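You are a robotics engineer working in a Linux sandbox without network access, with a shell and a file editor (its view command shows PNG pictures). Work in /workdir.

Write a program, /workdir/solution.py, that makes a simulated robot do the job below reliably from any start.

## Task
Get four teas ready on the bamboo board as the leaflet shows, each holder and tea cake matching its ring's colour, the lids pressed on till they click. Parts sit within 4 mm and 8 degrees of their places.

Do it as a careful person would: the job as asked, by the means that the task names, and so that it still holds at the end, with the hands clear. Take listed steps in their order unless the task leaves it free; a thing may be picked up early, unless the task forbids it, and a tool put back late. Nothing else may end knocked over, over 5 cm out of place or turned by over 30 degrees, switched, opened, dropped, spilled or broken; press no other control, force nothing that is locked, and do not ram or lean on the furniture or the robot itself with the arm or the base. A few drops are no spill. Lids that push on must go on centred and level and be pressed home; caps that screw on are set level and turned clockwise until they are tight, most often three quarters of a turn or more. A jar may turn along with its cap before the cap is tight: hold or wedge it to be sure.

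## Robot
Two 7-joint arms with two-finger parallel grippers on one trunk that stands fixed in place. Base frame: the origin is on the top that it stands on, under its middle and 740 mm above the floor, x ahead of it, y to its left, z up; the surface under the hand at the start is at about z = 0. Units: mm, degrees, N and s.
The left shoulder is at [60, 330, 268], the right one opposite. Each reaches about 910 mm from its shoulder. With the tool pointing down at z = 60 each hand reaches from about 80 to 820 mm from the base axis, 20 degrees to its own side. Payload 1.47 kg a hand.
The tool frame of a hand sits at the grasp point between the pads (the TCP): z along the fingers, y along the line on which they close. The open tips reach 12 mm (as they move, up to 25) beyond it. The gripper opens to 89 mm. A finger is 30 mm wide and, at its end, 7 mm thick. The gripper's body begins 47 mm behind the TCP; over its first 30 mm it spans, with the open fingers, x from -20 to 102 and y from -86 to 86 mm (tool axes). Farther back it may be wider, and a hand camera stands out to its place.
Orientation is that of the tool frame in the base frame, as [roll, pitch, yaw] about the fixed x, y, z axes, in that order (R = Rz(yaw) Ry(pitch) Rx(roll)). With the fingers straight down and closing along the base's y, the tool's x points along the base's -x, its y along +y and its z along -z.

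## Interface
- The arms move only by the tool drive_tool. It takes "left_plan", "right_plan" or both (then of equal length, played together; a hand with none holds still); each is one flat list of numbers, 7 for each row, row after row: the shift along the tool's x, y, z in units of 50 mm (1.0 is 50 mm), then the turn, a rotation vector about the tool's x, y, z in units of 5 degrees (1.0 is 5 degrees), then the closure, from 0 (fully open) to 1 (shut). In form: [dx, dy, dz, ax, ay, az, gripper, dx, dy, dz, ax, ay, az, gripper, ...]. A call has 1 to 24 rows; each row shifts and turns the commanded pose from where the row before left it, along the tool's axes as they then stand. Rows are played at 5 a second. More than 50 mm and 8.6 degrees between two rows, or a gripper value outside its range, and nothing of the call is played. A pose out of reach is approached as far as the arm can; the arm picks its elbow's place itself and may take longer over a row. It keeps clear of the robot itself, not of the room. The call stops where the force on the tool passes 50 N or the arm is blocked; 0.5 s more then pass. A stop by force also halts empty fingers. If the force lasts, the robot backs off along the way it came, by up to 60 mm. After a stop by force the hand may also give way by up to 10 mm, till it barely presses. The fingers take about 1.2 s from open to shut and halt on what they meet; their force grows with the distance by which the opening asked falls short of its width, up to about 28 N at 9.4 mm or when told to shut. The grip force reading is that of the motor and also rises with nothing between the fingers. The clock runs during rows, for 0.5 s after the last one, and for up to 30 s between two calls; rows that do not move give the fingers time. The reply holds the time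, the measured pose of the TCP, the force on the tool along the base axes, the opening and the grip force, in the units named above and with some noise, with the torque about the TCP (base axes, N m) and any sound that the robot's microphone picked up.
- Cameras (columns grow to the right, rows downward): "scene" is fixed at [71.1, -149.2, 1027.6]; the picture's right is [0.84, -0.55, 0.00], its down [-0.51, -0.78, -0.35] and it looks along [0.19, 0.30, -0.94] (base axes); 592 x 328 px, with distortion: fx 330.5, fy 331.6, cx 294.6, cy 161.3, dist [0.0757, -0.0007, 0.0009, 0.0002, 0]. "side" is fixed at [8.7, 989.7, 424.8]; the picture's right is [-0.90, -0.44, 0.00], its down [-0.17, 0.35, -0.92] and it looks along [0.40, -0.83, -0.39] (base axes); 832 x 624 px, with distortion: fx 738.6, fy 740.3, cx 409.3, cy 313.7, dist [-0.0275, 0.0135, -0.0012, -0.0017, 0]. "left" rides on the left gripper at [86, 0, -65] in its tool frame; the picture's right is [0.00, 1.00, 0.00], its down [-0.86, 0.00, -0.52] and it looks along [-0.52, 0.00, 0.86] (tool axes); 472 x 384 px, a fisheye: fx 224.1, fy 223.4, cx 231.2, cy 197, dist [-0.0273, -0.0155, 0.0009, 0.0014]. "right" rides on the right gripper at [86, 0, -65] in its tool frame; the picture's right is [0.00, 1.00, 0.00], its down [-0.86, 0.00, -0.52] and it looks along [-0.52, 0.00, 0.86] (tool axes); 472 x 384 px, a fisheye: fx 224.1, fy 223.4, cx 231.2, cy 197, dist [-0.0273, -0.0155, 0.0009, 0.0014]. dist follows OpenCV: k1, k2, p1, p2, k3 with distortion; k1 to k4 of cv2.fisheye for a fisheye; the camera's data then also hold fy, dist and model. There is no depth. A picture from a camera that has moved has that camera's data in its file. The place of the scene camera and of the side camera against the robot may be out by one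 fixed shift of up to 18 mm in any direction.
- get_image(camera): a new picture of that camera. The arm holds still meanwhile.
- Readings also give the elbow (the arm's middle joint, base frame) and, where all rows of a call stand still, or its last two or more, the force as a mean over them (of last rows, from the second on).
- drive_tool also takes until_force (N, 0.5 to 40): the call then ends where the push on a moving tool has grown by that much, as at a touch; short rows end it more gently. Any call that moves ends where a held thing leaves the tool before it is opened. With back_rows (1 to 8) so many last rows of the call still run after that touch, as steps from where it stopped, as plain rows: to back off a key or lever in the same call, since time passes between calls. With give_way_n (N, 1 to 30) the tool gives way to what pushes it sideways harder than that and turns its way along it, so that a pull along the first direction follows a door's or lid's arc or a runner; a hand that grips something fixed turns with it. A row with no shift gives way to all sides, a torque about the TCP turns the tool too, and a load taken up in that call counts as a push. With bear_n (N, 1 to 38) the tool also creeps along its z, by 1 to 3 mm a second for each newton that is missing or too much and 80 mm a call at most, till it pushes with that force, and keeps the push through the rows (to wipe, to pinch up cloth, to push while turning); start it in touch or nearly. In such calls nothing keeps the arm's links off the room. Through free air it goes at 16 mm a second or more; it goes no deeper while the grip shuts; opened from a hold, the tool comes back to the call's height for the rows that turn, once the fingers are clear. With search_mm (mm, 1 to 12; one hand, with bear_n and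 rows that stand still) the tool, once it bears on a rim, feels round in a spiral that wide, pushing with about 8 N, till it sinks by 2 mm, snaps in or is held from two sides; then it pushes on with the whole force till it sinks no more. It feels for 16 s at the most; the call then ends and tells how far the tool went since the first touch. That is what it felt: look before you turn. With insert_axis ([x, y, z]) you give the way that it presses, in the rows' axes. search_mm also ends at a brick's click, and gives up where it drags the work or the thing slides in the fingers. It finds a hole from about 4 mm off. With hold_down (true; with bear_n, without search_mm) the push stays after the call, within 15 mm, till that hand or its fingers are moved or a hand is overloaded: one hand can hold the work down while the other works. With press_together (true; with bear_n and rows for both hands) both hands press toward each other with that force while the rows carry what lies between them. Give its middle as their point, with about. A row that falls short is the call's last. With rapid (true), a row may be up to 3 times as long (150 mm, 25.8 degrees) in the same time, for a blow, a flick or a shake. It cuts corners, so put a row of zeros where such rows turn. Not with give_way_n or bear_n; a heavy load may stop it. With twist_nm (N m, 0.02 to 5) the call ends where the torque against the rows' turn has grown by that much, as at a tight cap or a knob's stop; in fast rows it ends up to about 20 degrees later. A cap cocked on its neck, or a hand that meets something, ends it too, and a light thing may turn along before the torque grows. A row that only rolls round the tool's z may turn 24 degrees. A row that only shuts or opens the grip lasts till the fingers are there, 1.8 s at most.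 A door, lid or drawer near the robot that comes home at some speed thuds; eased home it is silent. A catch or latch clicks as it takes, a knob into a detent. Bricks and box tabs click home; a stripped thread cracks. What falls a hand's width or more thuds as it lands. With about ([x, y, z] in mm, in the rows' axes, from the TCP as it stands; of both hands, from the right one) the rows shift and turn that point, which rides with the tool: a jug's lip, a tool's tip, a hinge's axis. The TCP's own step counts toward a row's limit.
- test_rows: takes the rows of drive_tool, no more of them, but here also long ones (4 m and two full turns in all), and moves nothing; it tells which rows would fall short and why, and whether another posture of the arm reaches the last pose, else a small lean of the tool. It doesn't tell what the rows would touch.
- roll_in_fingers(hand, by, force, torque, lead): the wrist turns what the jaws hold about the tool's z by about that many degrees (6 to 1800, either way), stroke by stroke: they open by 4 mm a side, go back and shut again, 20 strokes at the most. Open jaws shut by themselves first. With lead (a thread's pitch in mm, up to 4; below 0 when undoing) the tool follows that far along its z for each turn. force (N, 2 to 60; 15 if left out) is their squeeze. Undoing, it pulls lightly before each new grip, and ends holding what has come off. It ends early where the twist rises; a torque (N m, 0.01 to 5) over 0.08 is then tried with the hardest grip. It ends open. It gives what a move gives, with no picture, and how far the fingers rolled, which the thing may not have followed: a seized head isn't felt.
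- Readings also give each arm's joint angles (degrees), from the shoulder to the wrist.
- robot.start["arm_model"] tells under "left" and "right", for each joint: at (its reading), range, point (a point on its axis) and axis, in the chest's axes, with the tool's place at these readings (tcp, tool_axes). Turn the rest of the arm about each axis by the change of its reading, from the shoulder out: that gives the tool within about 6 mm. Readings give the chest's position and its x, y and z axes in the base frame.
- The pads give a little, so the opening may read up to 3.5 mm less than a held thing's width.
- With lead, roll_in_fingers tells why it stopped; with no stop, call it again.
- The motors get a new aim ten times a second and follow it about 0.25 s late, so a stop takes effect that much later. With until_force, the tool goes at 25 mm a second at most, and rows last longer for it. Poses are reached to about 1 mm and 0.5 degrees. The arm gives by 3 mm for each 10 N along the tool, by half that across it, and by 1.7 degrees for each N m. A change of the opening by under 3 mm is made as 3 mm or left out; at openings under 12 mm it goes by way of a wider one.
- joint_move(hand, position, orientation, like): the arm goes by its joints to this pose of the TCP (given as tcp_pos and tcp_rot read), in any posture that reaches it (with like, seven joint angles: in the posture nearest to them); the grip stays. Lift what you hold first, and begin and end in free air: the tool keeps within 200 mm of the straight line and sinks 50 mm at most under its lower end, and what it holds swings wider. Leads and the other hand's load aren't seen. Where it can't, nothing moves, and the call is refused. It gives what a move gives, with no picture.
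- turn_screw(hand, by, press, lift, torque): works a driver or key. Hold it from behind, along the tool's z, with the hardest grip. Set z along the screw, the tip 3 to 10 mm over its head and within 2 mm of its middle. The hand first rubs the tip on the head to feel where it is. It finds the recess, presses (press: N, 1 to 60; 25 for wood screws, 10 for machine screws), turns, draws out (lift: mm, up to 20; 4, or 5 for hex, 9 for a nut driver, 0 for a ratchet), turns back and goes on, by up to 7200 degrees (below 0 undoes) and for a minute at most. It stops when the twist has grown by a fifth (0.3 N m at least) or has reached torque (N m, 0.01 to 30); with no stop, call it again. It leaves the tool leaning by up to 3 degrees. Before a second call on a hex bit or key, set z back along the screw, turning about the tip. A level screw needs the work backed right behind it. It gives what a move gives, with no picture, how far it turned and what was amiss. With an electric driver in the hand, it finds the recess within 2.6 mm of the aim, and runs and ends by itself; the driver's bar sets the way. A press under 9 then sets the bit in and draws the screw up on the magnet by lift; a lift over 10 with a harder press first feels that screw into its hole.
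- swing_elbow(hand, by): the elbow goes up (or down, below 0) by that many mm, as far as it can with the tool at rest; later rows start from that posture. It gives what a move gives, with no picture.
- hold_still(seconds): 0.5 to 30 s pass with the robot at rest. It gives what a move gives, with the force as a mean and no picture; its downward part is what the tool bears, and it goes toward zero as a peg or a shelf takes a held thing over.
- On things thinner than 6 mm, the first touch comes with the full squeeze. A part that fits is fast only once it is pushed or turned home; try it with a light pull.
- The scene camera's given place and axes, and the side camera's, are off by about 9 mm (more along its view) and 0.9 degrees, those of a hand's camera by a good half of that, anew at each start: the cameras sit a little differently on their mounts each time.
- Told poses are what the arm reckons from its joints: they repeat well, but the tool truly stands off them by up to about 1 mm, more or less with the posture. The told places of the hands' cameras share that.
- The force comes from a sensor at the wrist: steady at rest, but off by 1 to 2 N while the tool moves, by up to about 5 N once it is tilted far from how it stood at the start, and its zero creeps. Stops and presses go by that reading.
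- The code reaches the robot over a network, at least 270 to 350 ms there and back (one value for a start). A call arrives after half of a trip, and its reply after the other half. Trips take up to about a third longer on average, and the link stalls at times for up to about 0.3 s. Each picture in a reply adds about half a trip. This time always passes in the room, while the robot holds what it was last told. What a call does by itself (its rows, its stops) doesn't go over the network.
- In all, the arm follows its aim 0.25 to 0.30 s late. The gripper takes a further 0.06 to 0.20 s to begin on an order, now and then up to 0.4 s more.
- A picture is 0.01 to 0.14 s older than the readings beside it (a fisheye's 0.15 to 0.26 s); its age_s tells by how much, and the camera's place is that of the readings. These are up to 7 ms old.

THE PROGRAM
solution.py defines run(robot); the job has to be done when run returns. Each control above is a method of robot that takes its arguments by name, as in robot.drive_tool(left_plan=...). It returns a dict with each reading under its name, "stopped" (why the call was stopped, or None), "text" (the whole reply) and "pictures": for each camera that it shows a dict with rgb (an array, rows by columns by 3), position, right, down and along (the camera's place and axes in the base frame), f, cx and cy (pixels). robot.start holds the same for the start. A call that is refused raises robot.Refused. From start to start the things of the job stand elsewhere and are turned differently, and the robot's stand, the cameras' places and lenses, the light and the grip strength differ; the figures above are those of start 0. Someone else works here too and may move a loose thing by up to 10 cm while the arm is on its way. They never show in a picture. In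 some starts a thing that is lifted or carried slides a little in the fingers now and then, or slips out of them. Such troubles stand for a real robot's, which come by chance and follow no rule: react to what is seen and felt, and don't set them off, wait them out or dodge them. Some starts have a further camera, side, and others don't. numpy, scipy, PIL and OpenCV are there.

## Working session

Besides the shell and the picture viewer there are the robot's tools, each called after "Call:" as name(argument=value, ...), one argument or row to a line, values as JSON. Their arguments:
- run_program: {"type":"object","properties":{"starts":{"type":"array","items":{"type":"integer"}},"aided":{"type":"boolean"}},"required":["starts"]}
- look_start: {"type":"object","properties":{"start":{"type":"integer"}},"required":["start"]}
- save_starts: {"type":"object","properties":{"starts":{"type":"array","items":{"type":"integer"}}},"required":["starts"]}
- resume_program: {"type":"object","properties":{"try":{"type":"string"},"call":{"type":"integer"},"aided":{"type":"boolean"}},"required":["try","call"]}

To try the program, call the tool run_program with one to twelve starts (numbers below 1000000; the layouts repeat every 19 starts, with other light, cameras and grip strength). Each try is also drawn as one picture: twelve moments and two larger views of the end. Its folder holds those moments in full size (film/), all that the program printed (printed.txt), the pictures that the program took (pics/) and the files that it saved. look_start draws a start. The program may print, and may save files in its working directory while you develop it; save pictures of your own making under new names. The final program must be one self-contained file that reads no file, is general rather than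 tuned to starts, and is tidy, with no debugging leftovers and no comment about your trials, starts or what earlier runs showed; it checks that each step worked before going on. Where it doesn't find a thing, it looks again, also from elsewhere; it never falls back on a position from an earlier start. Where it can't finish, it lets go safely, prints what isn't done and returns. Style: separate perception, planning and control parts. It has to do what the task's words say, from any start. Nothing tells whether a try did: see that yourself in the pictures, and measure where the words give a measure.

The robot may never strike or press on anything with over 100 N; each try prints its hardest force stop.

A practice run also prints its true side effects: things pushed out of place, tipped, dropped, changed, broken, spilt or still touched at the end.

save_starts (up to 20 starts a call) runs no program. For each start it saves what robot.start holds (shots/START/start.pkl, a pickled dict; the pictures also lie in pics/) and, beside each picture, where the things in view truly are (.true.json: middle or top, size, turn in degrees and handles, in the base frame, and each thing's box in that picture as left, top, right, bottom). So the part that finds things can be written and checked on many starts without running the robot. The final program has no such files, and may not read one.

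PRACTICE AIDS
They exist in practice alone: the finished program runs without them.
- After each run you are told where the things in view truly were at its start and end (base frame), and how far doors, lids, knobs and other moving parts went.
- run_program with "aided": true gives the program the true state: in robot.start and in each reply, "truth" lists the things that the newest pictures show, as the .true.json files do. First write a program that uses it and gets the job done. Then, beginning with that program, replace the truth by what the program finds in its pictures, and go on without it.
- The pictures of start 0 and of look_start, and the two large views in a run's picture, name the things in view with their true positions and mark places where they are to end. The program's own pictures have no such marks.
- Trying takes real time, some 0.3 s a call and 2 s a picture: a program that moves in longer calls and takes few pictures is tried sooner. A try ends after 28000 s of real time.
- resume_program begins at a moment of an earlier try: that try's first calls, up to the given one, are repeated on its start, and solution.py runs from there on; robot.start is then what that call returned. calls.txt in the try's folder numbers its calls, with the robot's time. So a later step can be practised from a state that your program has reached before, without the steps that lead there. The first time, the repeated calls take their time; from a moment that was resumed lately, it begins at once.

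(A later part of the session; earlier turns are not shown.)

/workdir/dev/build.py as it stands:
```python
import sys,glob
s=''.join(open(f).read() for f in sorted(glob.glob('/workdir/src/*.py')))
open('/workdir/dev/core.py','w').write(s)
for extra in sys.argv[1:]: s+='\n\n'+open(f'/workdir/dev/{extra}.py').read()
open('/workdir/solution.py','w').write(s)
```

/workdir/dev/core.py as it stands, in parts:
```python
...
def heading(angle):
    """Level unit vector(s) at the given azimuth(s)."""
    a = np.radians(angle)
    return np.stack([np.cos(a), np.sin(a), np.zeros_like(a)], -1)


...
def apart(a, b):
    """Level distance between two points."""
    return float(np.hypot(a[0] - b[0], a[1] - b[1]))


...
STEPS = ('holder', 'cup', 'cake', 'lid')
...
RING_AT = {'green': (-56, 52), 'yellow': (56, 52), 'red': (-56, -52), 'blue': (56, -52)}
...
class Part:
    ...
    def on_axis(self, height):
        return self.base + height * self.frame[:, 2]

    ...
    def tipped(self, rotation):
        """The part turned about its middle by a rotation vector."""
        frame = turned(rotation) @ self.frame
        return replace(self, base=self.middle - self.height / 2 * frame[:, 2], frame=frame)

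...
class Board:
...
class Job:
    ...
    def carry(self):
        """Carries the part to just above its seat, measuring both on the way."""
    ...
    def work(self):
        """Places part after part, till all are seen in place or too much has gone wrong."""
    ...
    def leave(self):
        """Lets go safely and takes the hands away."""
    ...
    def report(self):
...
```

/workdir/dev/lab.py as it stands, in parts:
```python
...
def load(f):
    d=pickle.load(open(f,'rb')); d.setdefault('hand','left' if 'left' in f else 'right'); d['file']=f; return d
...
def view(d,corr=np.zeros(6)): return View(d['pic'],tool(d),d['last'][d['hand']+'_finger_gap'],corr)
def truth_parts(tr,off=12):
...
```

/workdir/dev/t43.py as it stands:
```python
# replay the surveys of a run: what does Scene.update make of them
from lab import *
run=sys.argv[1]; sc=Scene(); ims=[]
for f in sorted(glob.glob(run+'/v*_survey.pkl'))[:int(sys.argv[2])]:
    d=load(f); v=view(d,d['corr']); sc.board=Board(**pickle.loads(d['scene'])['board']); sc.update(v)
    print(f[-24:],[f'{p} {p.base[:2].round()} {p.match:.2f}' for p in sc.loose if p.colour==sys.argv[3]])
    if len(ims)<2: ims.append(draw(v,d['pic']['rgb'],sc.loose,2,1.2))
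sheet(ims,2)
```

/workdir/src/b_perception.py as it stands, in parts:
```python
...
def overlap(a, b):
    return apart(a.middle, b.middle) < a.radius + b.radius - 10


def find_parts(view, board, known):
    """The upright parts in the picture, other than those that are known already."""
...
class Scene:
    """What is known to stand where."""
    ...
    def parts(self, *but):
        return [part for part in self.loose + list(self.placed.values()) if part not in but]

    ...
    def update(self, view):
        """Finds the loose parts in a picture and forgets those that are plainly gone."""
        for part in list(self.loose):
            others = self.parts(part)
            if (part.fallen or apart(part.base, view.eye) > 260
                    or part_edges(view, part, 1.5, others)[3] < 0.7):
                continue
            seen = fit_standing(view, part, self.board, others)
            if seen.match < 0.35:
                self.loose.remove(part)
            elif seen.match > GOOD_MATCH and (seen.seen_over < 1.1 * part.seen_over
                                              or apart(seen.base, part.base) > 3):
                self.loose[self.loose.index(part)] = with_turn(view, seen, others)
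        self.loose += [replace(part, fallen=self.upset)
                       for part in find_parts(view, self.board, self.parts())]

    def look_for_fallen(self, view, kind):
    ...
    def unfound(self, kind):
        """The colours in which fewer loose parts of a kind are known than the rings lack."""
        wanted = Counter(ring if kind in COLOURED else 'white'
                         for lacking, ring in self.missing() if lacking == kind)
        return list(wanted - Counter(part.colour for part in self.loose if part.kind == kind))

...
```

View /tmp/m.png

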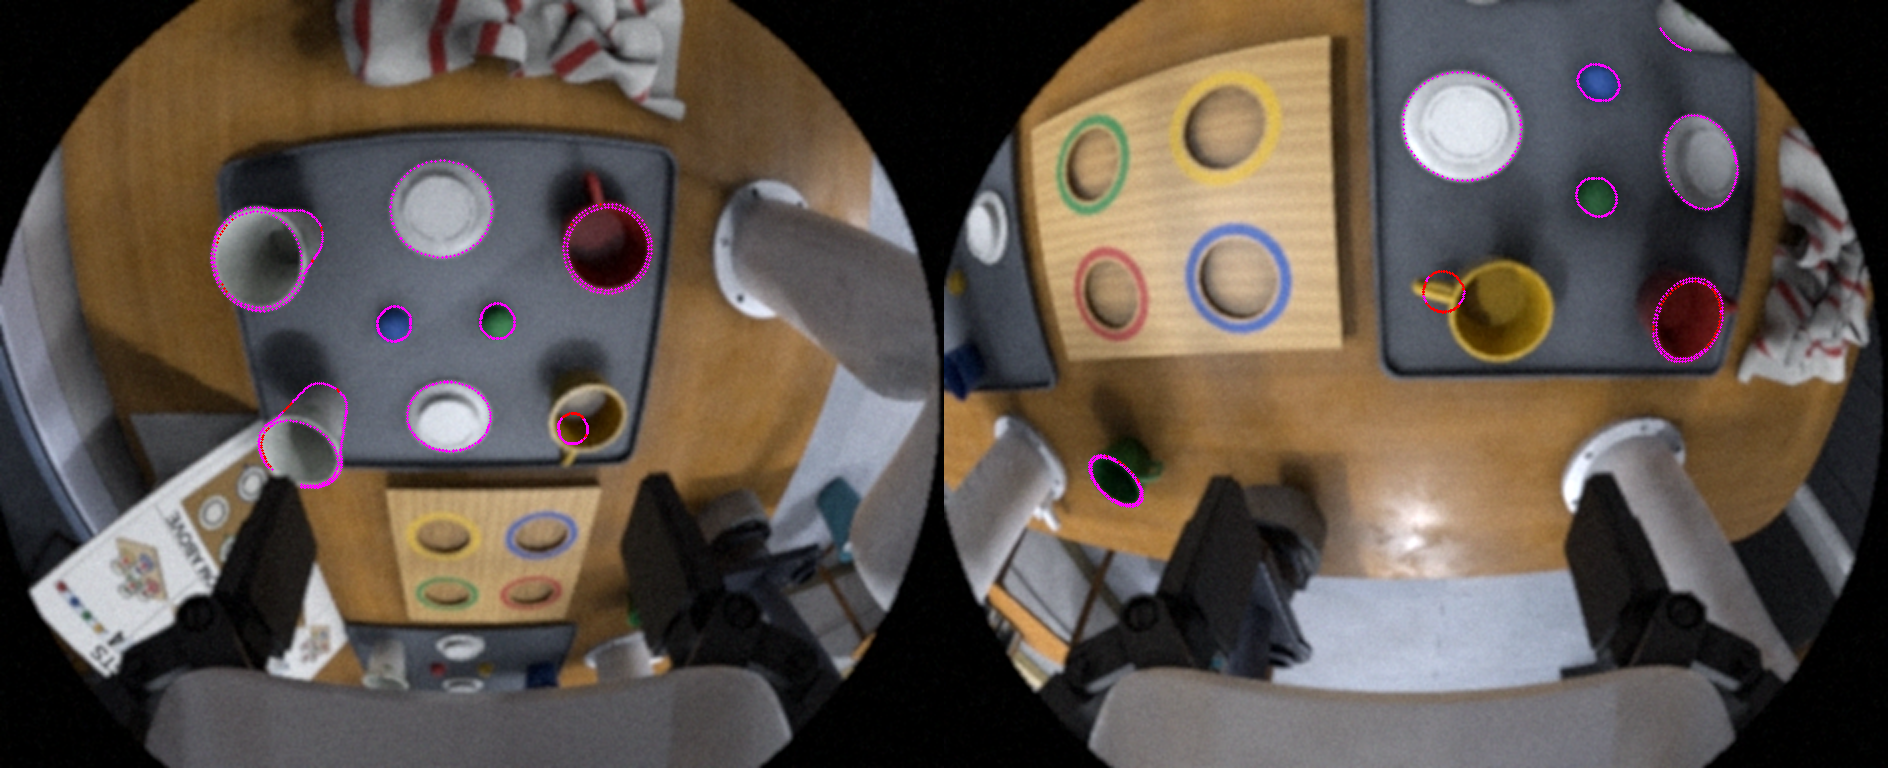

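```bash
cd /workdir && python3 - <<'EOF'
s=open('src/b_perception.py').read()
old='''        self.loose += [replace(part, fallen=self.upset)
                       for part in find_parts(view, self.board, self.parts())]
'''
new='''        self.add_new(view)

    def add_new(self, view):
        """A doubtful cake may be a bit of a holder, so it gives way to a better find."""
        doubtful = [part for part in self.loose
                    if part.kind == 'cake' and part.match < 0.75 and not part.fallen]
        for part in find_parts(view, self.board, self.parts(*doubtful)):
            rivals = [cake for cake in doubtful if overlap(cake, part)]
            if part.kind != 'cake' or all(part.match > cake.match for cake in rivals):
                self.loose = [known for known in self.loose if known not in rivals]
                self.loose.append(replace(part, fallen=self.upset))
'''
assert old in s
s=s.replace(old,new)
open('src/b_perception.py','w').write(s)
EOF
python3 dev/build.py; python3 dev/t43.py runs/033_start202 8 yellow
cat > dev/t44.py <<'EOF'
# replay the first four surveys of many runs: missed and false parts
from lab import *
from multiprocessing import Pool
def one(run):
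    sc=Scene(); T=[]
    F=sorted(glob.glob(run+'/v*_survey.pkl'))[:4]
    for f in F:
        d=load(f); v=view(d,d['corr']); sc.board=Board(**pickle.loads(d['scene'])['board']); sc.update(v)
        for t in truth_parts(d['truth'] or []):
            if not any(str(t)==str(u) and apart(t.base,u.base)<10 for u in T): T.append(t)
    n=Counter(p.kind for p in sc.loose)
    false=[f'{p} {p.base[:2].round()} {p.match:.2f}' for p in sc.loose if T and not any(str(t)==str(p) and apart(t.base,p.base)<12 for t in T)]
    return run,[n[k] for k in STEPS],[f for f in false if 'lid' not in f],[(k,sc.unfound(k)) for k in STEPS if sc.unfound(k)]
with Pool(2) as p:
    R=p.map(one,[r for a in sys.argv[1:] for r in sorted(glob.glob(f'runs/{a}_*'))])
print(len(R))
for r in R:
    if r[1]!=[4]*4 or r[2] or r[3]: print(*r)
EOF
time python3 dev/t44.py 023 025 029 033
```

```text
02/v005_right_survey.pkl ['yellow cake [ 228. -152.] 0.62']
02/v006_right_survey.pkl ['yellow holder [ 226. -184.] 0.74']
202/v011_left_survey.pkl ['yellow holder [ 226. -184.] 0.74', 'yellow cake [291. 349.] 0.89']
202/v012_left_survey.pkl ['yellow holder [ 226. -184.] 0.74', 'yellow cake [292. 347.] 0.77']
202/v013_left_survey.pkl ['yellow holder [ 226. -184.] 0.74', 'yellow cake [291. 349.] 0.88']
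202/v014_left_survey.pkl ['yellow holder [ 226. -184.] 0.74', 'yellow cake [293. 347.] 0.74']
02/v015_right_survey.pkl ['yellow holder [ 226. -184.] 0.74', 'yellow cake [293. 347.] 0.74']
02/v016_right_survey.pkl ['yellow holder [ 226. -184.] 0.83', 'yellow cake [293. 347.] 0.74']
38
runs/023_start17 [0, 0, 0, 0] [] [('holder', ['green', 'yellow', 'red', 'blue']), ('cup', ['white']), ('cake', ['green', 'yellow', 'red', 'blue']), ('lid', ['white'])]
runs/023_start18 [0, 0, 0, 0] [] [('holder', ['green', 'yellow', 'red', 'blue']), ('cup', ['white']), ('cake', ['green', 'yellow', 'red', 'blue']), ('lid', ['white'])]
runs/023_start23 [0, 0, 0, 0] [] [('holder', ['green', 'yellow', 'red', 'blue']), ('cup', ['white']), ('cake', ['green', 'yellow', 'red', 'blue']), ('lid', ['white'])]
runs/023_start4 [0, 0, 0, 0] [] [('holder', ['green', 'yellow', 'red', 'blue']), ('cup', ['white']), ('cake', ['green', 'yellow', 'red', 'blue']), ('lid', ['white'])]
runs/023_start5 [0, 0, 0, 0] [] [('holder', ['green', 'yellow', 'red', 'blue']), ('cup', ['white']), ('cake', ['green', 'yellow', 'red', 'blue']), ('lid', ['white'])]
runs/023_start8 [0, 0, 0, 0] [] [('holder', ['green', 'yellow', 'red', 'blue']), ('cup', ['white']), ('cake', ['green', 'yellow', 'red', 'blue']), ('lid', ['white'])]
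runs/025_start40 [4, 3, 4, 4] [] [('cup', ['white'])]
runs/025_start44 [4, 4, 5, 4] ['green cake [189. 266.] 0.67'] []
runs/033_start205 [4, 4, 5, 4] ['blue cake [181. 287.] 0.67'] []
real	2m29.346s
user	4m34.390s
sys	0m3.254s
```

```bash
cd /workdir && cat > dev/e12.py <<'EOF'
# holders only, two of them set down askew
TIME_CAP=1500
def run(robot):
    rng=np.random.default_rng(int(abs(robot.start['left_tcp_pos'][0])*10))
    count=Counter(); carry=Job.carry; check=Job.check_hold
    def askew(job):
        count[job.hold.colour]+=1
        if count[job.hold.colour]>1 or len(count)>3: return carry(job)
        h=job.hold; top=h.on_axis(38); h=h.tipped(rng.uniform(9,14)*heading(rng.uniform(0,360)))
        job.hold=replace(h,base=h.base+top-h.on_axis(38)); log('FORCED askew')
        job.check_hold=lambda view: None
        try: carry(job)
        finally: del job.check_hold
    Job.carry=askew
    Scene.missing=lambda s:[('holder',r) for r in RING_AT if ('holder',r) not in s.placed]
    job=Job(robot); job.work(); job.leave(); job.report()
EOF
python3 dev/build.py e12 tap; awk 'length>100' src/*.py
```

```text
(no output)
```

Call:
run_program(
  starts=[208,211,202,7],
  aided=true,
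)

```text
start 208: the program ran to its end; ended at 438 s after 221 calls; force stops 0; side effects: none; picture: runs/034_start208/film.png
truly, at the start (base frame, mm): bamboo cup board middle [291.0, 140.0, 9.0], turned -92.0 degrees; blue cup holder middle [226.0, 553.0, 25.0], turned 145.0 degrees; white guest cup middle [452.0, 515.0, 41.0], turned -130.0 degrees; blue tea cake middle [380.0, -160.0, 14.0], turned 0.0 degrees; green cup holder middle [191.0, 374.0, 25.0], turned -138.0 degrees; white guest cup middle [452.0, 365.0, 41.0], turned -50.0 degrees; green tea cake middle [300.0, -160.0, 14.0], turned 0.0 degrees; yellow cup holder middle [231.0, -80.0, 25.0], turned 75.0 degrees; white guest cup middle [452.0, -85.0, 41.0], turned -130.0 degrees; yellow tea cake middle [300.0, 440.0, 14.0], turned 0.0 degrees; red cup holder middle [231.0, -240.0, 25.0], turned -75.0 degrees; white guest cup middle [452.0, -235.0, 41.0], turned -50.0 degrees; red tea cake middle [380.0, 440.0, 14.0], turned 0.0 degrees; white cup lid middle [340.0, 528.0, 13.0], turned 0.0 degrees; white cup lid middle [340.0, 352.0, 13.0], turned 0.0 degrees; white cup lid middle [340.0, -72.0, 13.0], turned 0.0 degrees
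truly, at the end (base frame, mm): bamboo cup board middle [291.0, 140.0, 9.0], turned -92.0 degrees; blue cup holder middle [236.0, 73.0, 29.0], turned -92.0 degrees; white guest cup middle [452.0, 515.0, 41.0], turned -130.0 degrees; blue tea cake middle [380.0, -160.0, 14.0], turned 0.0 degrees; green cup holder middle [346.0, 183.0, 29.0], turned -92.0 degrees; white guest cup middle [452.0, 365.0, 41.0], turned -50.0 degrees; green tea cake middle [300.0, -160.0, 14.0], turned 0.0 degrees; yellow cup holder middle [341.0, 70.0, 29.0], turned -93.0 degrees; white guest cup middle [452.0, -85.0, 41.0], turned -130.0 degrees; yellow tea cake middle [300.0, 440.0, 14.0], turned 0.0 degrees; red cup holder middle [241.0, 186.0, 29.0], turned -92.0 degrees; white guest cup middle [452.0, -235.0, 41.0], turned -50.0 degrees; red tea cake middle [380.0, 440.0, 14.0], turned 0.0 degrees; white cup lid middle [340.0, 528.0, 13.0], turned 0.0 degrees; white cup lid middle [340.0, 352.0, 13.0], turned 0.0 degrees; white cup lid middle [340.0, -72.0, 13.0], turned 0.0 degrees
Setback: the green holder does not go in.
Setback: the blue holder does not go in.
Setback: the yellow holder does not go in.
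All four teas are ready.
VERDICT holder 1.7/0 0.7/-1 0.5/0 1.1/0 | cup -- -- -- -- | cake -- -- -- -- | lid -- -- -- --

start 211: the program ran to its end; ended at 696 s after 327 calls; force stops 0; side effects: none; picture: runs/034_start211/film.png
truly, at the start (base frame, mm): bamboo cup board middle [295.0, 40.0, 9.0], turned -90.0 degrees; blue cup holder middle [107.0, 144.0, 21.0], turned 136.0 degrees; white guest cup middle [452.0, 415.0, 41.0], turned -130.0 degrees; blue tea cake middle [380.0, -260.0, 14.0], turned 0.0 degrees; green cup holder middle [224.0, 365.0, 25.0], turned 97.0 degrees; white guest cup middle [452.0, 265.0, 41.0], turned -50.0 degrees; green tea cake middle [300.0, -260.0, 14.0], turned 0.0 degrees; yellow cup holder middle [231.0, -180.0, 25.0], turned 75.0 degrees; white guest cup middle [452.0, -185.0, 41.0], turned -130.0 degrees; yellow tea cake middle [300.0, 340.0, 14.0], turned 0.0 degrees; red cup holder middle [231.0, -340.0, 25.0], turned -75.0 degrees; white guest cup middle [452.0, -335.0, 41.0], turned -50.0 degrees; red tea cake middle [380.0, 340.0, 14.0], turned 0.0 degrees; white cup lid middle [340.0, 428.0, 13.0], turned 0.0 degrees; white cup lid middle [340.0, 252.0, 13.0], turned 0.0 degrees; white cup lid middle [340.0, -172.0, 13.0], turned 0.0 degrees
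truly, at the end (base frame, mm): bamboo cup board middle [295.0, 40.0, 9.0], turned -90.0 degrees; blue cup holder middle [244.0, -29.0, 29.0], turned -91.0 degrees; white guest cup middle [452.0, 415.0, 41.0], turned -130.0 degrees; blue tea cake middle [380.0, -260.0, 14.0], turned 0.0 degrees; green cup holder middle [348.0, 83.0, 29.0], turned -89.0 degrees; white guest cup middle [452.0, 265.0, 41.0], turned -50.0 degrees; green tea cake middle [300.0, -260.0, 14.0], turned 0.0 degrees; yellow cup holder middle [347.0, -27.0, 29.0], turned -87.0 degrees; white guest cup middle [452.0, -185.0, 41.0], turned -130.0 degrees; yellow tea cake middle [300.0, 340.0, 14.0], turned 0.0 degrees; red cup holder middle [243.0, 84.0, 29.0], turned -90.0 degrees; white guest cup middle [452.0, -335.0, 41.0], turned -50.0 degrees; red tea cake middle [380.0, 340.0, 14.0], turned 0.0 degrees; white cup lid middle [340.0, 428.0, 13.0], turned 0.0 degrees; white cup lid middle [340.0, 252.0, 13.0], turned 0.0 degrees; white cup lid middle [340.0, -172.0, 13.0], turned 0.0 degrees
Setback: the blue holder does not go in.
Setback: the left arm fell short.
All four teas are ready.
VERDICT holder 1.3/1 1.2/3 0.0/0 1.6/-1 | cup -- -- -- -- | cake -- -- -- -- | lid -- -- -- --

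start 202: the program ran to its end; ended at 477 s after 224 calls; force stops 0; side effects: none; picture: runs/034_start202/film.png
truly, at the start (base frame, mm): bamboo cup board middle [295.0, 40.0, 9.0], turned -90.0 degrees; blue cup holder middle [198.0, 380.0, 25.0], turned 78.0 degrees; white guest cup middle [443.0, 425.0, 41.0], turned -129.0 degrees; blue tea cake middle [378.0, -251.0, 14.0], turned 1.0 degrees; green cup holder middle [77.0, 131.0, 21.0], turned -83.0 degrees; white guest cup middle [445.0, 275.0, 41.0], turned -49.0 degrees; green tea cake middle [298.0, -252.0, 14.0], turned 1.0 degrees; yellow cup holder middle [229.0, -173.0, 25.0], turned 76.0 degrees; white guest cup middle [450.0, -175.0, 41.0], turned -129.0 degrees; yellow tea cake middle [292.0, 348.0, 14.0], turned 1.0 degrees; red cup holder middle [230.0, -332.0, 25.0], turned -74.0 degrees; white guest cup middle [451.0, -325.0, 41.0], turned -49.0 degrees; red tea cake middle [372.0, 349.0, 14.0], turned 1.0 degrees; white cup lid middle [331.0, 437.0, 13.0], turned 1.0 degrees; white cup lid middle [333.0, 261.0, 13.0], turned 1.0 degrees; white cup lid middle [338.0, -163.0, 13.0], turned 1.0 degrees
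truly, at the end (base frame, mm): bamboo cup board middle [295.0, 40.0, 9.0], turned -90.0 degrees; blue cup holder middle [243.0, -30.0, 29.0], turned -91.0 degrees; white guest cup middle [443.0, 425.0, 41.0], turned -129.0 degrees; blue tea cake middle [378.0, -251.0, 14.0], turned 1.0 degrees; green cup holder middle [347.0, 84.0, 29.0], turned -93.0 degrees; white guest cup middle [445.0, 275.0, 41.0], turned -49.0 degrees; green tea cake middle [298.0, -252.0, 14.0], turned 1.0 degrees; yellow cup holder middle [346.0, -27.0, 29.0], turned -91.0 degrees; white guest cup middle [450.0, -175.0, 41.0], turned -129.0 degrees; yellow tea cake middle [292.0, 348.0, 14.0], turned 1.0 degrees; red cup holder middle [242.0, 84.0, 29.0], turned -90.0 degrees; white guest cup middle [451.0, -325.0, 41.0], turned -49.0 degrees; red tea cake middle [372.0, 349.0, 14.0], turned 1.0 degrees; white cup lid middle [331.0, 437.0, 13.0], turned 1.0 degrees; white cup lid middle [333.0, 261.0, 13.0], turned 1.0 degrees; white cup lid middle [338.0, -163.0, 13.0], turned 1.0 degrees
Setback: the green holder does not go in.
Setback: the blue holder does not go in.
Setback: the yellow holder does not go in.
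All four teas are ready.
VERDICT holder 0.6/-3 1.3/-1 1.0/0 2.0/-1 | cup -- -- -- -- | cake -- -- -- -- | lid -- -- -- --

start 7: the program ran to its end; ended at 872 s after 374 calls; force stops 0; side effects: none; picture: runs/034_start7/film.png
truly, at the start (base frame, mm): bamboo cup board middle [289.0, 46.0, 9.0], turned -93.0 degrees; blue cup holder middle [231.0, 420.0, 25.0], turned 75.0 degrees; white guest cup middle [452.0, 415.0, 41.0], turned -130.0 degrees; blue tea cake middle [380.0, -260.0, 14.0], turned 0.0 degrees; green cup holder middle [102.0, 207.0, 21.0], turned -7.0 degrees; white guest cup middle [452.0, 265.0, 41.0], turned -50.0 degrees; green tea cake middle [300.0, -260.0, 14.0], turned 0.0 degrees; yellow cup holder middle [231.0, -180.0, 25.0], turned 75.0 degrees; white guest cup middle [452.0, -185.0, 41.0], turned -130.0 degrees; yellow tea cake middle [300.0, 340.0, 14.0], turned 0.0 degrees; red cup holder middle [231.0, -340.0, 25.0], turned -75.0 degrees; white guest cup middle [452.0, -335.0, 41.0], turned -50.0 degrees; red tea cake middle [380.0, 340.0, 14.0], turned 0.0 degrees; white cup lid middle [340.0, 428.0, 13.0], turned 0.0 degrees; white cup lid middle [340.0, 252.0, 13.0], turned 0.0 degrees; white cup lid middle [340.0, -172.0, 13.0], turned 0.0 degrees
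truly, at the end (base frame, mm): bamboo cup board middle [289.0, 46.0, 9.0], turned -93.0 degrees; blue cup holder middle [233.0, -20.0, 29.0], turned -93.0 degrees; white guest cup middle [452.0, 415.0, 41.0], turned -130.0 degrees; blue tea cake middle [380.0, -260.0, 14.0], turned 0.0 degrees; green cup holder middle [342.0, 86.0, 29.0], turned -93.0 degrees; white guest cup middle [452.0, 265.0, 41.0], turned -50.0 degrees; green tea cake middle [300.0, -260.0, 14.0], turned 0.0 degrees; yellow cup holder middle [337.0, -24.0, 29.0], turned -94.0 degrees; white guest cup middle [452.0, -185.0, 41.0], turned -130.0 degrees; yellow tea cake middle [300.0, 340.0, 14.0], turned 0.0 degrees; red cup holder middle [239.0, 93.0, 29.0], turned -93.0 degrees; white guest cup middle [452.0, -335.0, 41.0], turned -50.0 degrees; red tea cake middle [380.0, 340.0, 14.0], turned 0.0 degrees; white cup lid middle [340.0, 428.0, 13.0], turned 0.0 degrees; white cup lid middle [340.0, 252.0, 13.0], turned 0.0 degrees; white cup lid middle [340.0, -172.0, 13.0], turned 0.0 degrees
Setback: the green holder does not go in.
Setback: the yellow holder does not go in.
Setback: the red holder is not where it was.
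All four teas are ready.
VERDICT holder 1.7/0 0.6/-1 0.5/0 1.0/0 | cup -- -- -- -- | cake -- -- -- -- | lid -- -- -- --
```

```bash
cd /workdir; for r in 211 7; do echo == $r; grep -E "FORCED|SETBACK in (place_next|recover|approach|take|set_down|carry|stand_elsewhere|put_down) |examined|righting|placed|stand_else" runs/034_start$r/log.txt | sed -E 's/\[ +/[/g; s/ +/ /g' | cut -c1-200; done; grep -n -B12 -A3 "fell short" runs/034_start211/log.txt | cut -c1-220 | head -50
```

```text
== 211
FORCED askew
 SETBACK in set_down the blue holder does not go in
 placed blue holder [244.1 -16.3 8. ] turn -91 tilt 0.0 match 0.85 err [-0.1 0.7 0. ] tilt 0 dturn 0.1 off ring [1.1 -0.8]
FORCED askew
 placed green holder [349.7 101.4 12.5] turn -87 tilt 13.4 match 0.83 err [-0.9 1. 1. ] tilt 12 dturn 0.8 off ring [3.2 5. ]
 examined green holder [349.7 101.4 12.5] turn -87 tilt 13.4 match 0.83 err [-0.7 1.3 -1.5] tilt 12 dturn 0.8 -> green holder [350. 100.4 13.9] turn -87 tilt 12.4 match 0.78 err [-0.8 0.7 0.2] tilt 12
 stand_elsewhere green holder t=248.6
 righting left grasp [344.9 93.8 53.9] -58 [10.9 5.8 0. ] release [115.2 137.3 40.8] -90 [0. 0. -0.] tilt 0 low 0
 SETBACK in put_down the left arm fell short
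 SETBACK in stand_elsewhere the left arm fell short
 SETBACK in approach the left arm fell short
 examined green holder [115.2 136.1 0. ] turn -120 tilt 0.0 match 0.78 err [0.2 -2.3 0. ] tilt 0 dturn 10.0 -> green holder [116.2 137.1 0. ] turn -130 tilt 0.0 match 0.93 err [-0.6 -0.1 -0. ] tilt 0 
 placed green holder [346.9 95.6 8. ] turn -89 tilt 0.0 match 0.88 err [-0.9 0.6 -0. ] tilt 0 dturn 0.3 off ring [0.2 -0.7]
FORCED askew
 placed yellow holder [345.8 -21.4 13.1] turn -92 tilt 11.9 match 0.97 err [-1.5 -0.1 -2.4] tilt 12 dturn 0.4 off ring [-0.1 -5.4]
 examined yellow holder [345.8 -21.4 13.1] turn -92 tilt 11.9 match 0.97 err [-1.5 0.2 0.1] tilt 12 dturn 0.4 -> yellow holder [345.6 -21. 13.8] turn -91 tilt 11.9 match 0.72 err [-1.5 0.6 0.8] tilt 1
 stand_elsewhere yellow holder t=461.6
 righting right grasp [344.9 -14.7 54.2] 69 [-4.1 11.2 0. ] release [225. -193.2 44.8] 30 [0. 0. 0.] tilt 0 low 4
 examined yellow holder [227. -192. 4.] turn -130 tilt 0.0 match 0.72 err [-1.7 -0.2 0. ] tilt 0 dturn 1.0 -> yellow holder [227.6 -192.6 4. ] turn -132 tilt 0.0 match 0.88 err [-1.2 -0.6 -0. ] tilt 0
 placed yellow holder [344.6 -15.1 8. ] turn -90 tilt 0.0 match 0.89 err [-1.7 -0.1 0. ] tilt 0 dturn -2.7 off ring [-1.2 0.9]
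 placed red holder [241.6 96. 8. ] turn -90 tilt 0.0 match 0.96 err [-1.4 -0. 0. ] tilt 0 dturn 0.4 off ring [-0.1 -0.2]
 placed green holder [347. 95.5 8. ] turn -89 tilt 0.0 match 0.94 err [-0.8 0.5 -0. ] tilt 0 dturn -0.2 off ring [0.1 -0.9]
 placed yellow holder [345.1 -14.6 8. ] turn -87 tilt 0.0 match 0.85 err [-1.3 0.4 -0. ] tilt 0 dturn 0.3 off ring [-0.9 1.3]
 placed red holder [242.6 96.8 8. ] turn -90 tilt 0.0 match 0.82 err [-0.4 0.8 0. ] tilt 0 dturn -0.3 off ring [-0.3 -0.1]
 placed blue holder [243.2 -17. 8. ] turn -91 tilt 0.0 match 0.94 err [-1.1 0. 0. ] tilt 0 dturn 0.0 off ring [1.4 -0.7]
== 7
FORCED askew
 SETBACK in set_down the green holder does not go in
 placed green holder [342.5 97.8 8. ] turn -93 tilt 0.0 match 0.82 err [-0.2 -0.1 -0. ] tilt 0 dturn -0.1 off ring [-1. -1.2]
FORCED askew
 placed blue holder [231.6 0.7 13.5] turn -93 tilt 13.7 match 0.69 err [0.8 -1. 1.9] tilt 15 dturn -0.5 off ring [-2.5 8.4]
 examined blue holder [231.6 0.7 13.5] turn -93 tilt 13.7 match 0.69 err [0.7 -0.7 -0.7] tilt 15 dturn -0.5 -> None None
FORCED askew
 SETBACK in set_down the yellow holder does not go in
 placed yellow holder [337. -12.1 8. ] turn -93 tilt 0.0 match 0.95 err [-0.9 -0.1 -0. ] tilt 0 dturn 0.7 off ring [0. 0.7]
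 examined blue holder [216.5 10.3 30.6] turn -32 tilt 48.8 match 0.74 err [1.7 9.1 3.6] tilt 15 dturn 59.7 -> blue holder [230.9 1.2 14.9] turn -92 tilt 15.2 match 0.63 err [0.3 -0.6 0.2] tilt 15 dtur
 stand_elsewhere blue holder t=555.4
 righting left grasp [235.3 -8.3 54.4] -142 [-14.4 5. -0. ] release [227.6 -191.3 44.8] -90 [0. -0. -0.] tilt 0 low 4
 examined blue holder [227.6 -192.4 4. ] turn -40 tilt 0.0 match 0.63 err [0.8 -1.1 0. ] tilt 0 dturn -5.0 -> blue holder [225.5 -191.9 4. ] turn -34 tilt 0.0 match 0.90 err [-0.7 0.2 0. ] tilt 0 dtur
 placed blue holder [233.2 -7.7 8. ] turn -93 tilt 0.0 match 0.90 err [-0.4 0.3 -0. ] tilt 0 dturn -0.2 off ring [0.1 0.2]
 SETBACK in take the red holder is not where it was
 examined red holder [249.8 -272.5 4. ] turn -74 tilt 0.0 match 0.93 err [0.1 -0. -0. ] tilt 0 dturn 0.1 -> red holder [249.8 -272.4 4. ] turn -73 tilt 0.0 match 0.91 err [0.1 0.1 -0. ] tilt 0 dturn 0
 placed red holder [239. 104.4 8. ] turn -93 tilt 0.0 match 0.94 err [-0.6 -0.6 -0. ] tilt 0 dturn -0.1 off ring [0.1 0.5]
 placed green holder [342.1 97.3 8. ] turn -93 tilt 0.0 match 0.94 err [-0.6 -0.7 -0. ] tilt 0 dturn 0.1 off ring [-1.2 -1.4]
 placed yellow holder [337.2 -11.7 8. ] turn -94 tilt 0.0 match 0.89 err [-0.6 0.3 -0. ] tilt 0 dturn -0.2 off ring [0. 1.1]
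 placed red holder [239.9 104.7 8. ] turn -93 tilt 0.0 match 0.88 err [0.2 -0.3 -0. ] tilt 0 dturn -0.3 off ring [0.3 0.5]
 placed blue holder [233.6 -7.4 8. ] turn -93 tilt 0.0 match 0.92 err [0. 0.6 -0. ] tilt 0 dturn -0.2 off ring [0.2 0.3]
138-    righting left grasp [344.9  93.8  53.9] -58 [10.9  5.8  0. ] release [115.2 137.3  40.8] -90 [ 0.  0. -0.] tilt 0 low 0
139-      drive left 9 {'until_force': 5} [345.7, 94.7, 54.1] F [0.0, 0.1, 0.8] gap 77.5 0.1 t 271.3  
140-      drive left 3  [345.6, 94.6, 54.5] F [-0.2, -0.1, 2.0] gap 58.7 16.4 t 273.3  
141-      MOVED green cup holder [349.  85.  31.] tilt 13 by 3
142-      drive left 5  [345.3, 94.2, 68.4] F [-0.1, 0.2, 0.2] gap 58.7 16.7 t 275.1  
143-      drive left 9  [344.3, 95.0, 210.2] F [-0.1, 0.4, 0.1] gap 58.7 17.3 t 278.1  
144-    put_down t=278.1
145-      drive left 16  [115.9, 138.7, 69.6] F [-0.3, 0.1, 0.3] gap 58.7 17.1 t 282.1  
146-      SLID green cup holder [ 0.6 -0.1 -0.9] tilt 1 at [110.0, 126.0, 49.0] t 282.1
147-      drive left 11 {'until_force': 3} [116.1, 138.0, 62.6] F [0.3, -0.2, 0.2] gap 58.7 16.9 t 285.2  
148-      drive left 3  [116.1, 138.0, 62.6] F [0.3, -0.1, 0.5] gap 77.5 0.1 t 287.0  
149-      SLID green cup holder [-2.7  1.3 21. ] tilt 0 at [109.0, 128.0, 21.0] t 287.0
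150:   SETBACK in put_down the left arm fell short
151:   SETBACK in stand_elsewhere the left arm fell short
152:   SETBACK in approach the left arm fell short
153-recover t=289.7
154-      drive left 3  [115.7, 138.6, 107.1] F [-0.1, 0.0, 0.3] gap 77.5 0.2 t 291.1  
155-      pic 32 [115.6, 138.0, 210.3] [ 1.1  1.2 -0.8]
```

```bash
cd /workdir; grep -n "Refused" src/*.py dev/*.py | head; grep -l -i "refus" runs/*/printed.txt runs/*/calls.txt 2>/dev/null | head; grep -h -E "joint_move|swing_elbow" runs/033*/calls.txt | cut -c1-200 | head -5; grep -h -c -E "joint_move" runs/033*/calls.txt
```

```text
dev/e6.py:8:        except robot.Refused as e: print('refused',e)
dev/e7.py:11:        except robot.Refused as e: log('refused',e)
19 49.6 s swing_elbow
53 127.4 s swing_elbow
117 251.4 s swing_elbow
147 307.2 s swing_elbow
560 1051.4 s swing_elbow
0
3
3
2
1
1
1
2
2
4
2
1
```

```bash
cd /workdir && ls pics | head -30; ls runs | head -12; ls /tmp/*.png | head -40
```

```text
m0.png
m1.png
m2.png
v.png
v2.png
002_start2
003_start2
004_start2
005_start2
006_start2
007_start2
008_start2
009_start2
010_start2
011_start0
011_start12
011_start5
/tmp/m.png
/tmp/m1.png
/tmp/m2.png
```

View /workdir/runs/033_start200/film.png

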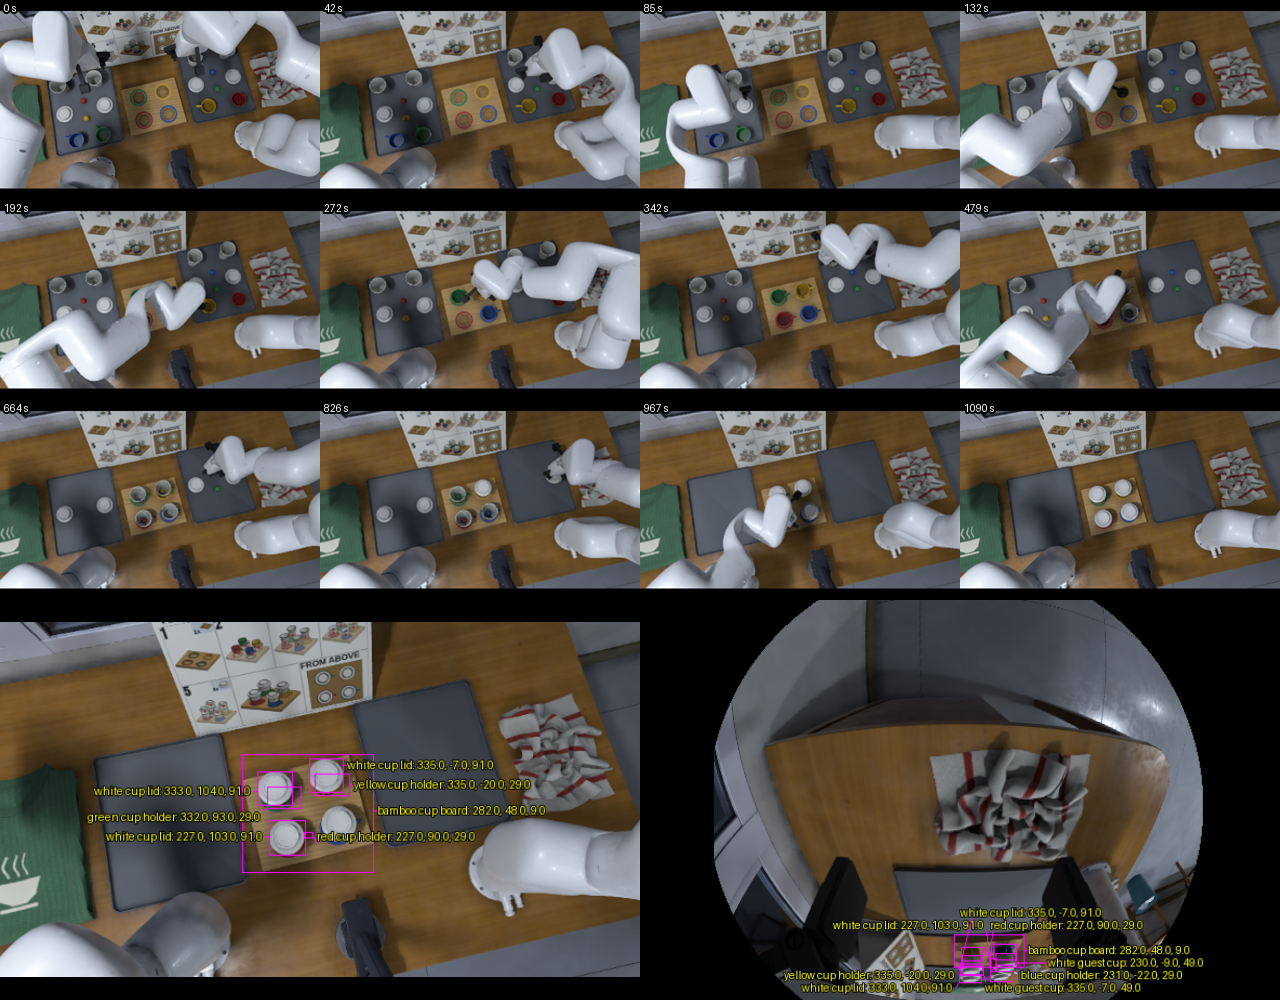

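```bash
cd /workdir && ls runs/002_start2/pics runs/003_start2/pics | head -40; ls -la pics
```

```text
runs/002_start2/pics:
000_left.json
000_left.png
000_right.json
000_right.png
000_scene.json
000_scene.png
000_side.json
000_side.png
003_right.json
003_right.png
004_scene.json
004_scene.png
005_side.json
005_side.png

runs/003_start2/pics:
000_left.json
000_left.png
000_right.json
000_right.png
000_scene.json
000_scene.png
000_side.json
000_side.png
005_right.json
005_right.png
007_right.json
007_right.png
009_right.json
009_right.png
012_right.json
012_right.png
014_right.json
014_right.png
016_right.json
016_right.png
019_right.json
019_right.png
021_right.json
total 12472
drwxr-xr-x 2 agent agent    4096 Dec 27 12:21 .
drwxr-xr-x 8 agent agent    4096 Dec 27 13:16 ..
-rw-r--r-- 1 agent agent 3706374 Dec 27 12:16 m0.png
-rw-r--r-- 1 agent agent 2204180 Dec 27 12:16 m1.png
-rw-r--r-- 1 agent agent 3187689 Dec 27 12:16 m2.png
-rw-r--r-- 1 agent agent 2303792 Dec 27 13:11 v.png
-rw-r--r-- 1 agent agent 1350830 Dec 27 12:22 v2.png
```

```bash
cd /workdir && python3 - <<'EOF'
import cv2,glob,numpy as np
F=sorted(glob.glob('runs/003_start2/pics/*_right.png'))
print(len(F))
ims=[cv2.putText(cv2.resize(cv2.imread(f),None,fx=.6,fy=.6),f[-13:-10],(5,20),0,.6,(0,255,255),2) for f in F[:18]]
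while len(ims)%6: ims.append(ims[0]*0)
cv2.imwrite('/tmp/m.png',np.vstack([np.hstack(ims[i:i+6]) for i in range(0,len(ims),6)]))
EOF
```

```text
16
```

View /tmp/m.png

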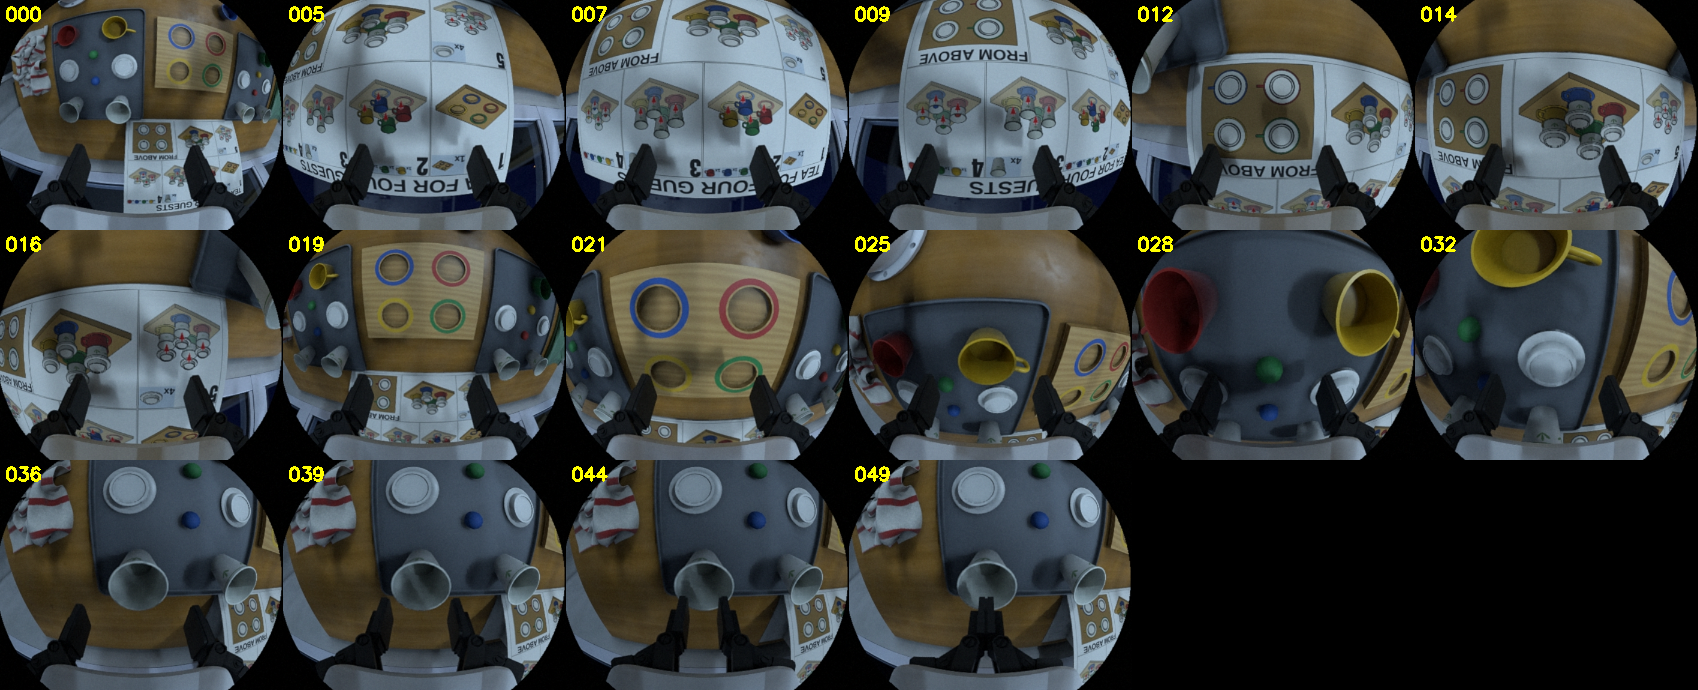

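```bash
cd /workdir && python3 - <<'EOF'
import cv2,glob,numpy as np
def g(n,x0,x1,y0,y1):
    im=cv2.imread(f'runs/003_start2/pics/{n}_right.png')[y0:y1,x0:x1][::-1,::-1]
    return cv2.resize(np.clip(im*1.6,0,255).astype('uint8'),(800,700),interpolation=cv2.INTER_CUBIC)
cv2.imwrite('/tmp/m.png',np.hstack([g('012',105,335,90,290),g('014',160,390,90,290)]))
EOF
```

```text
(no output)
```

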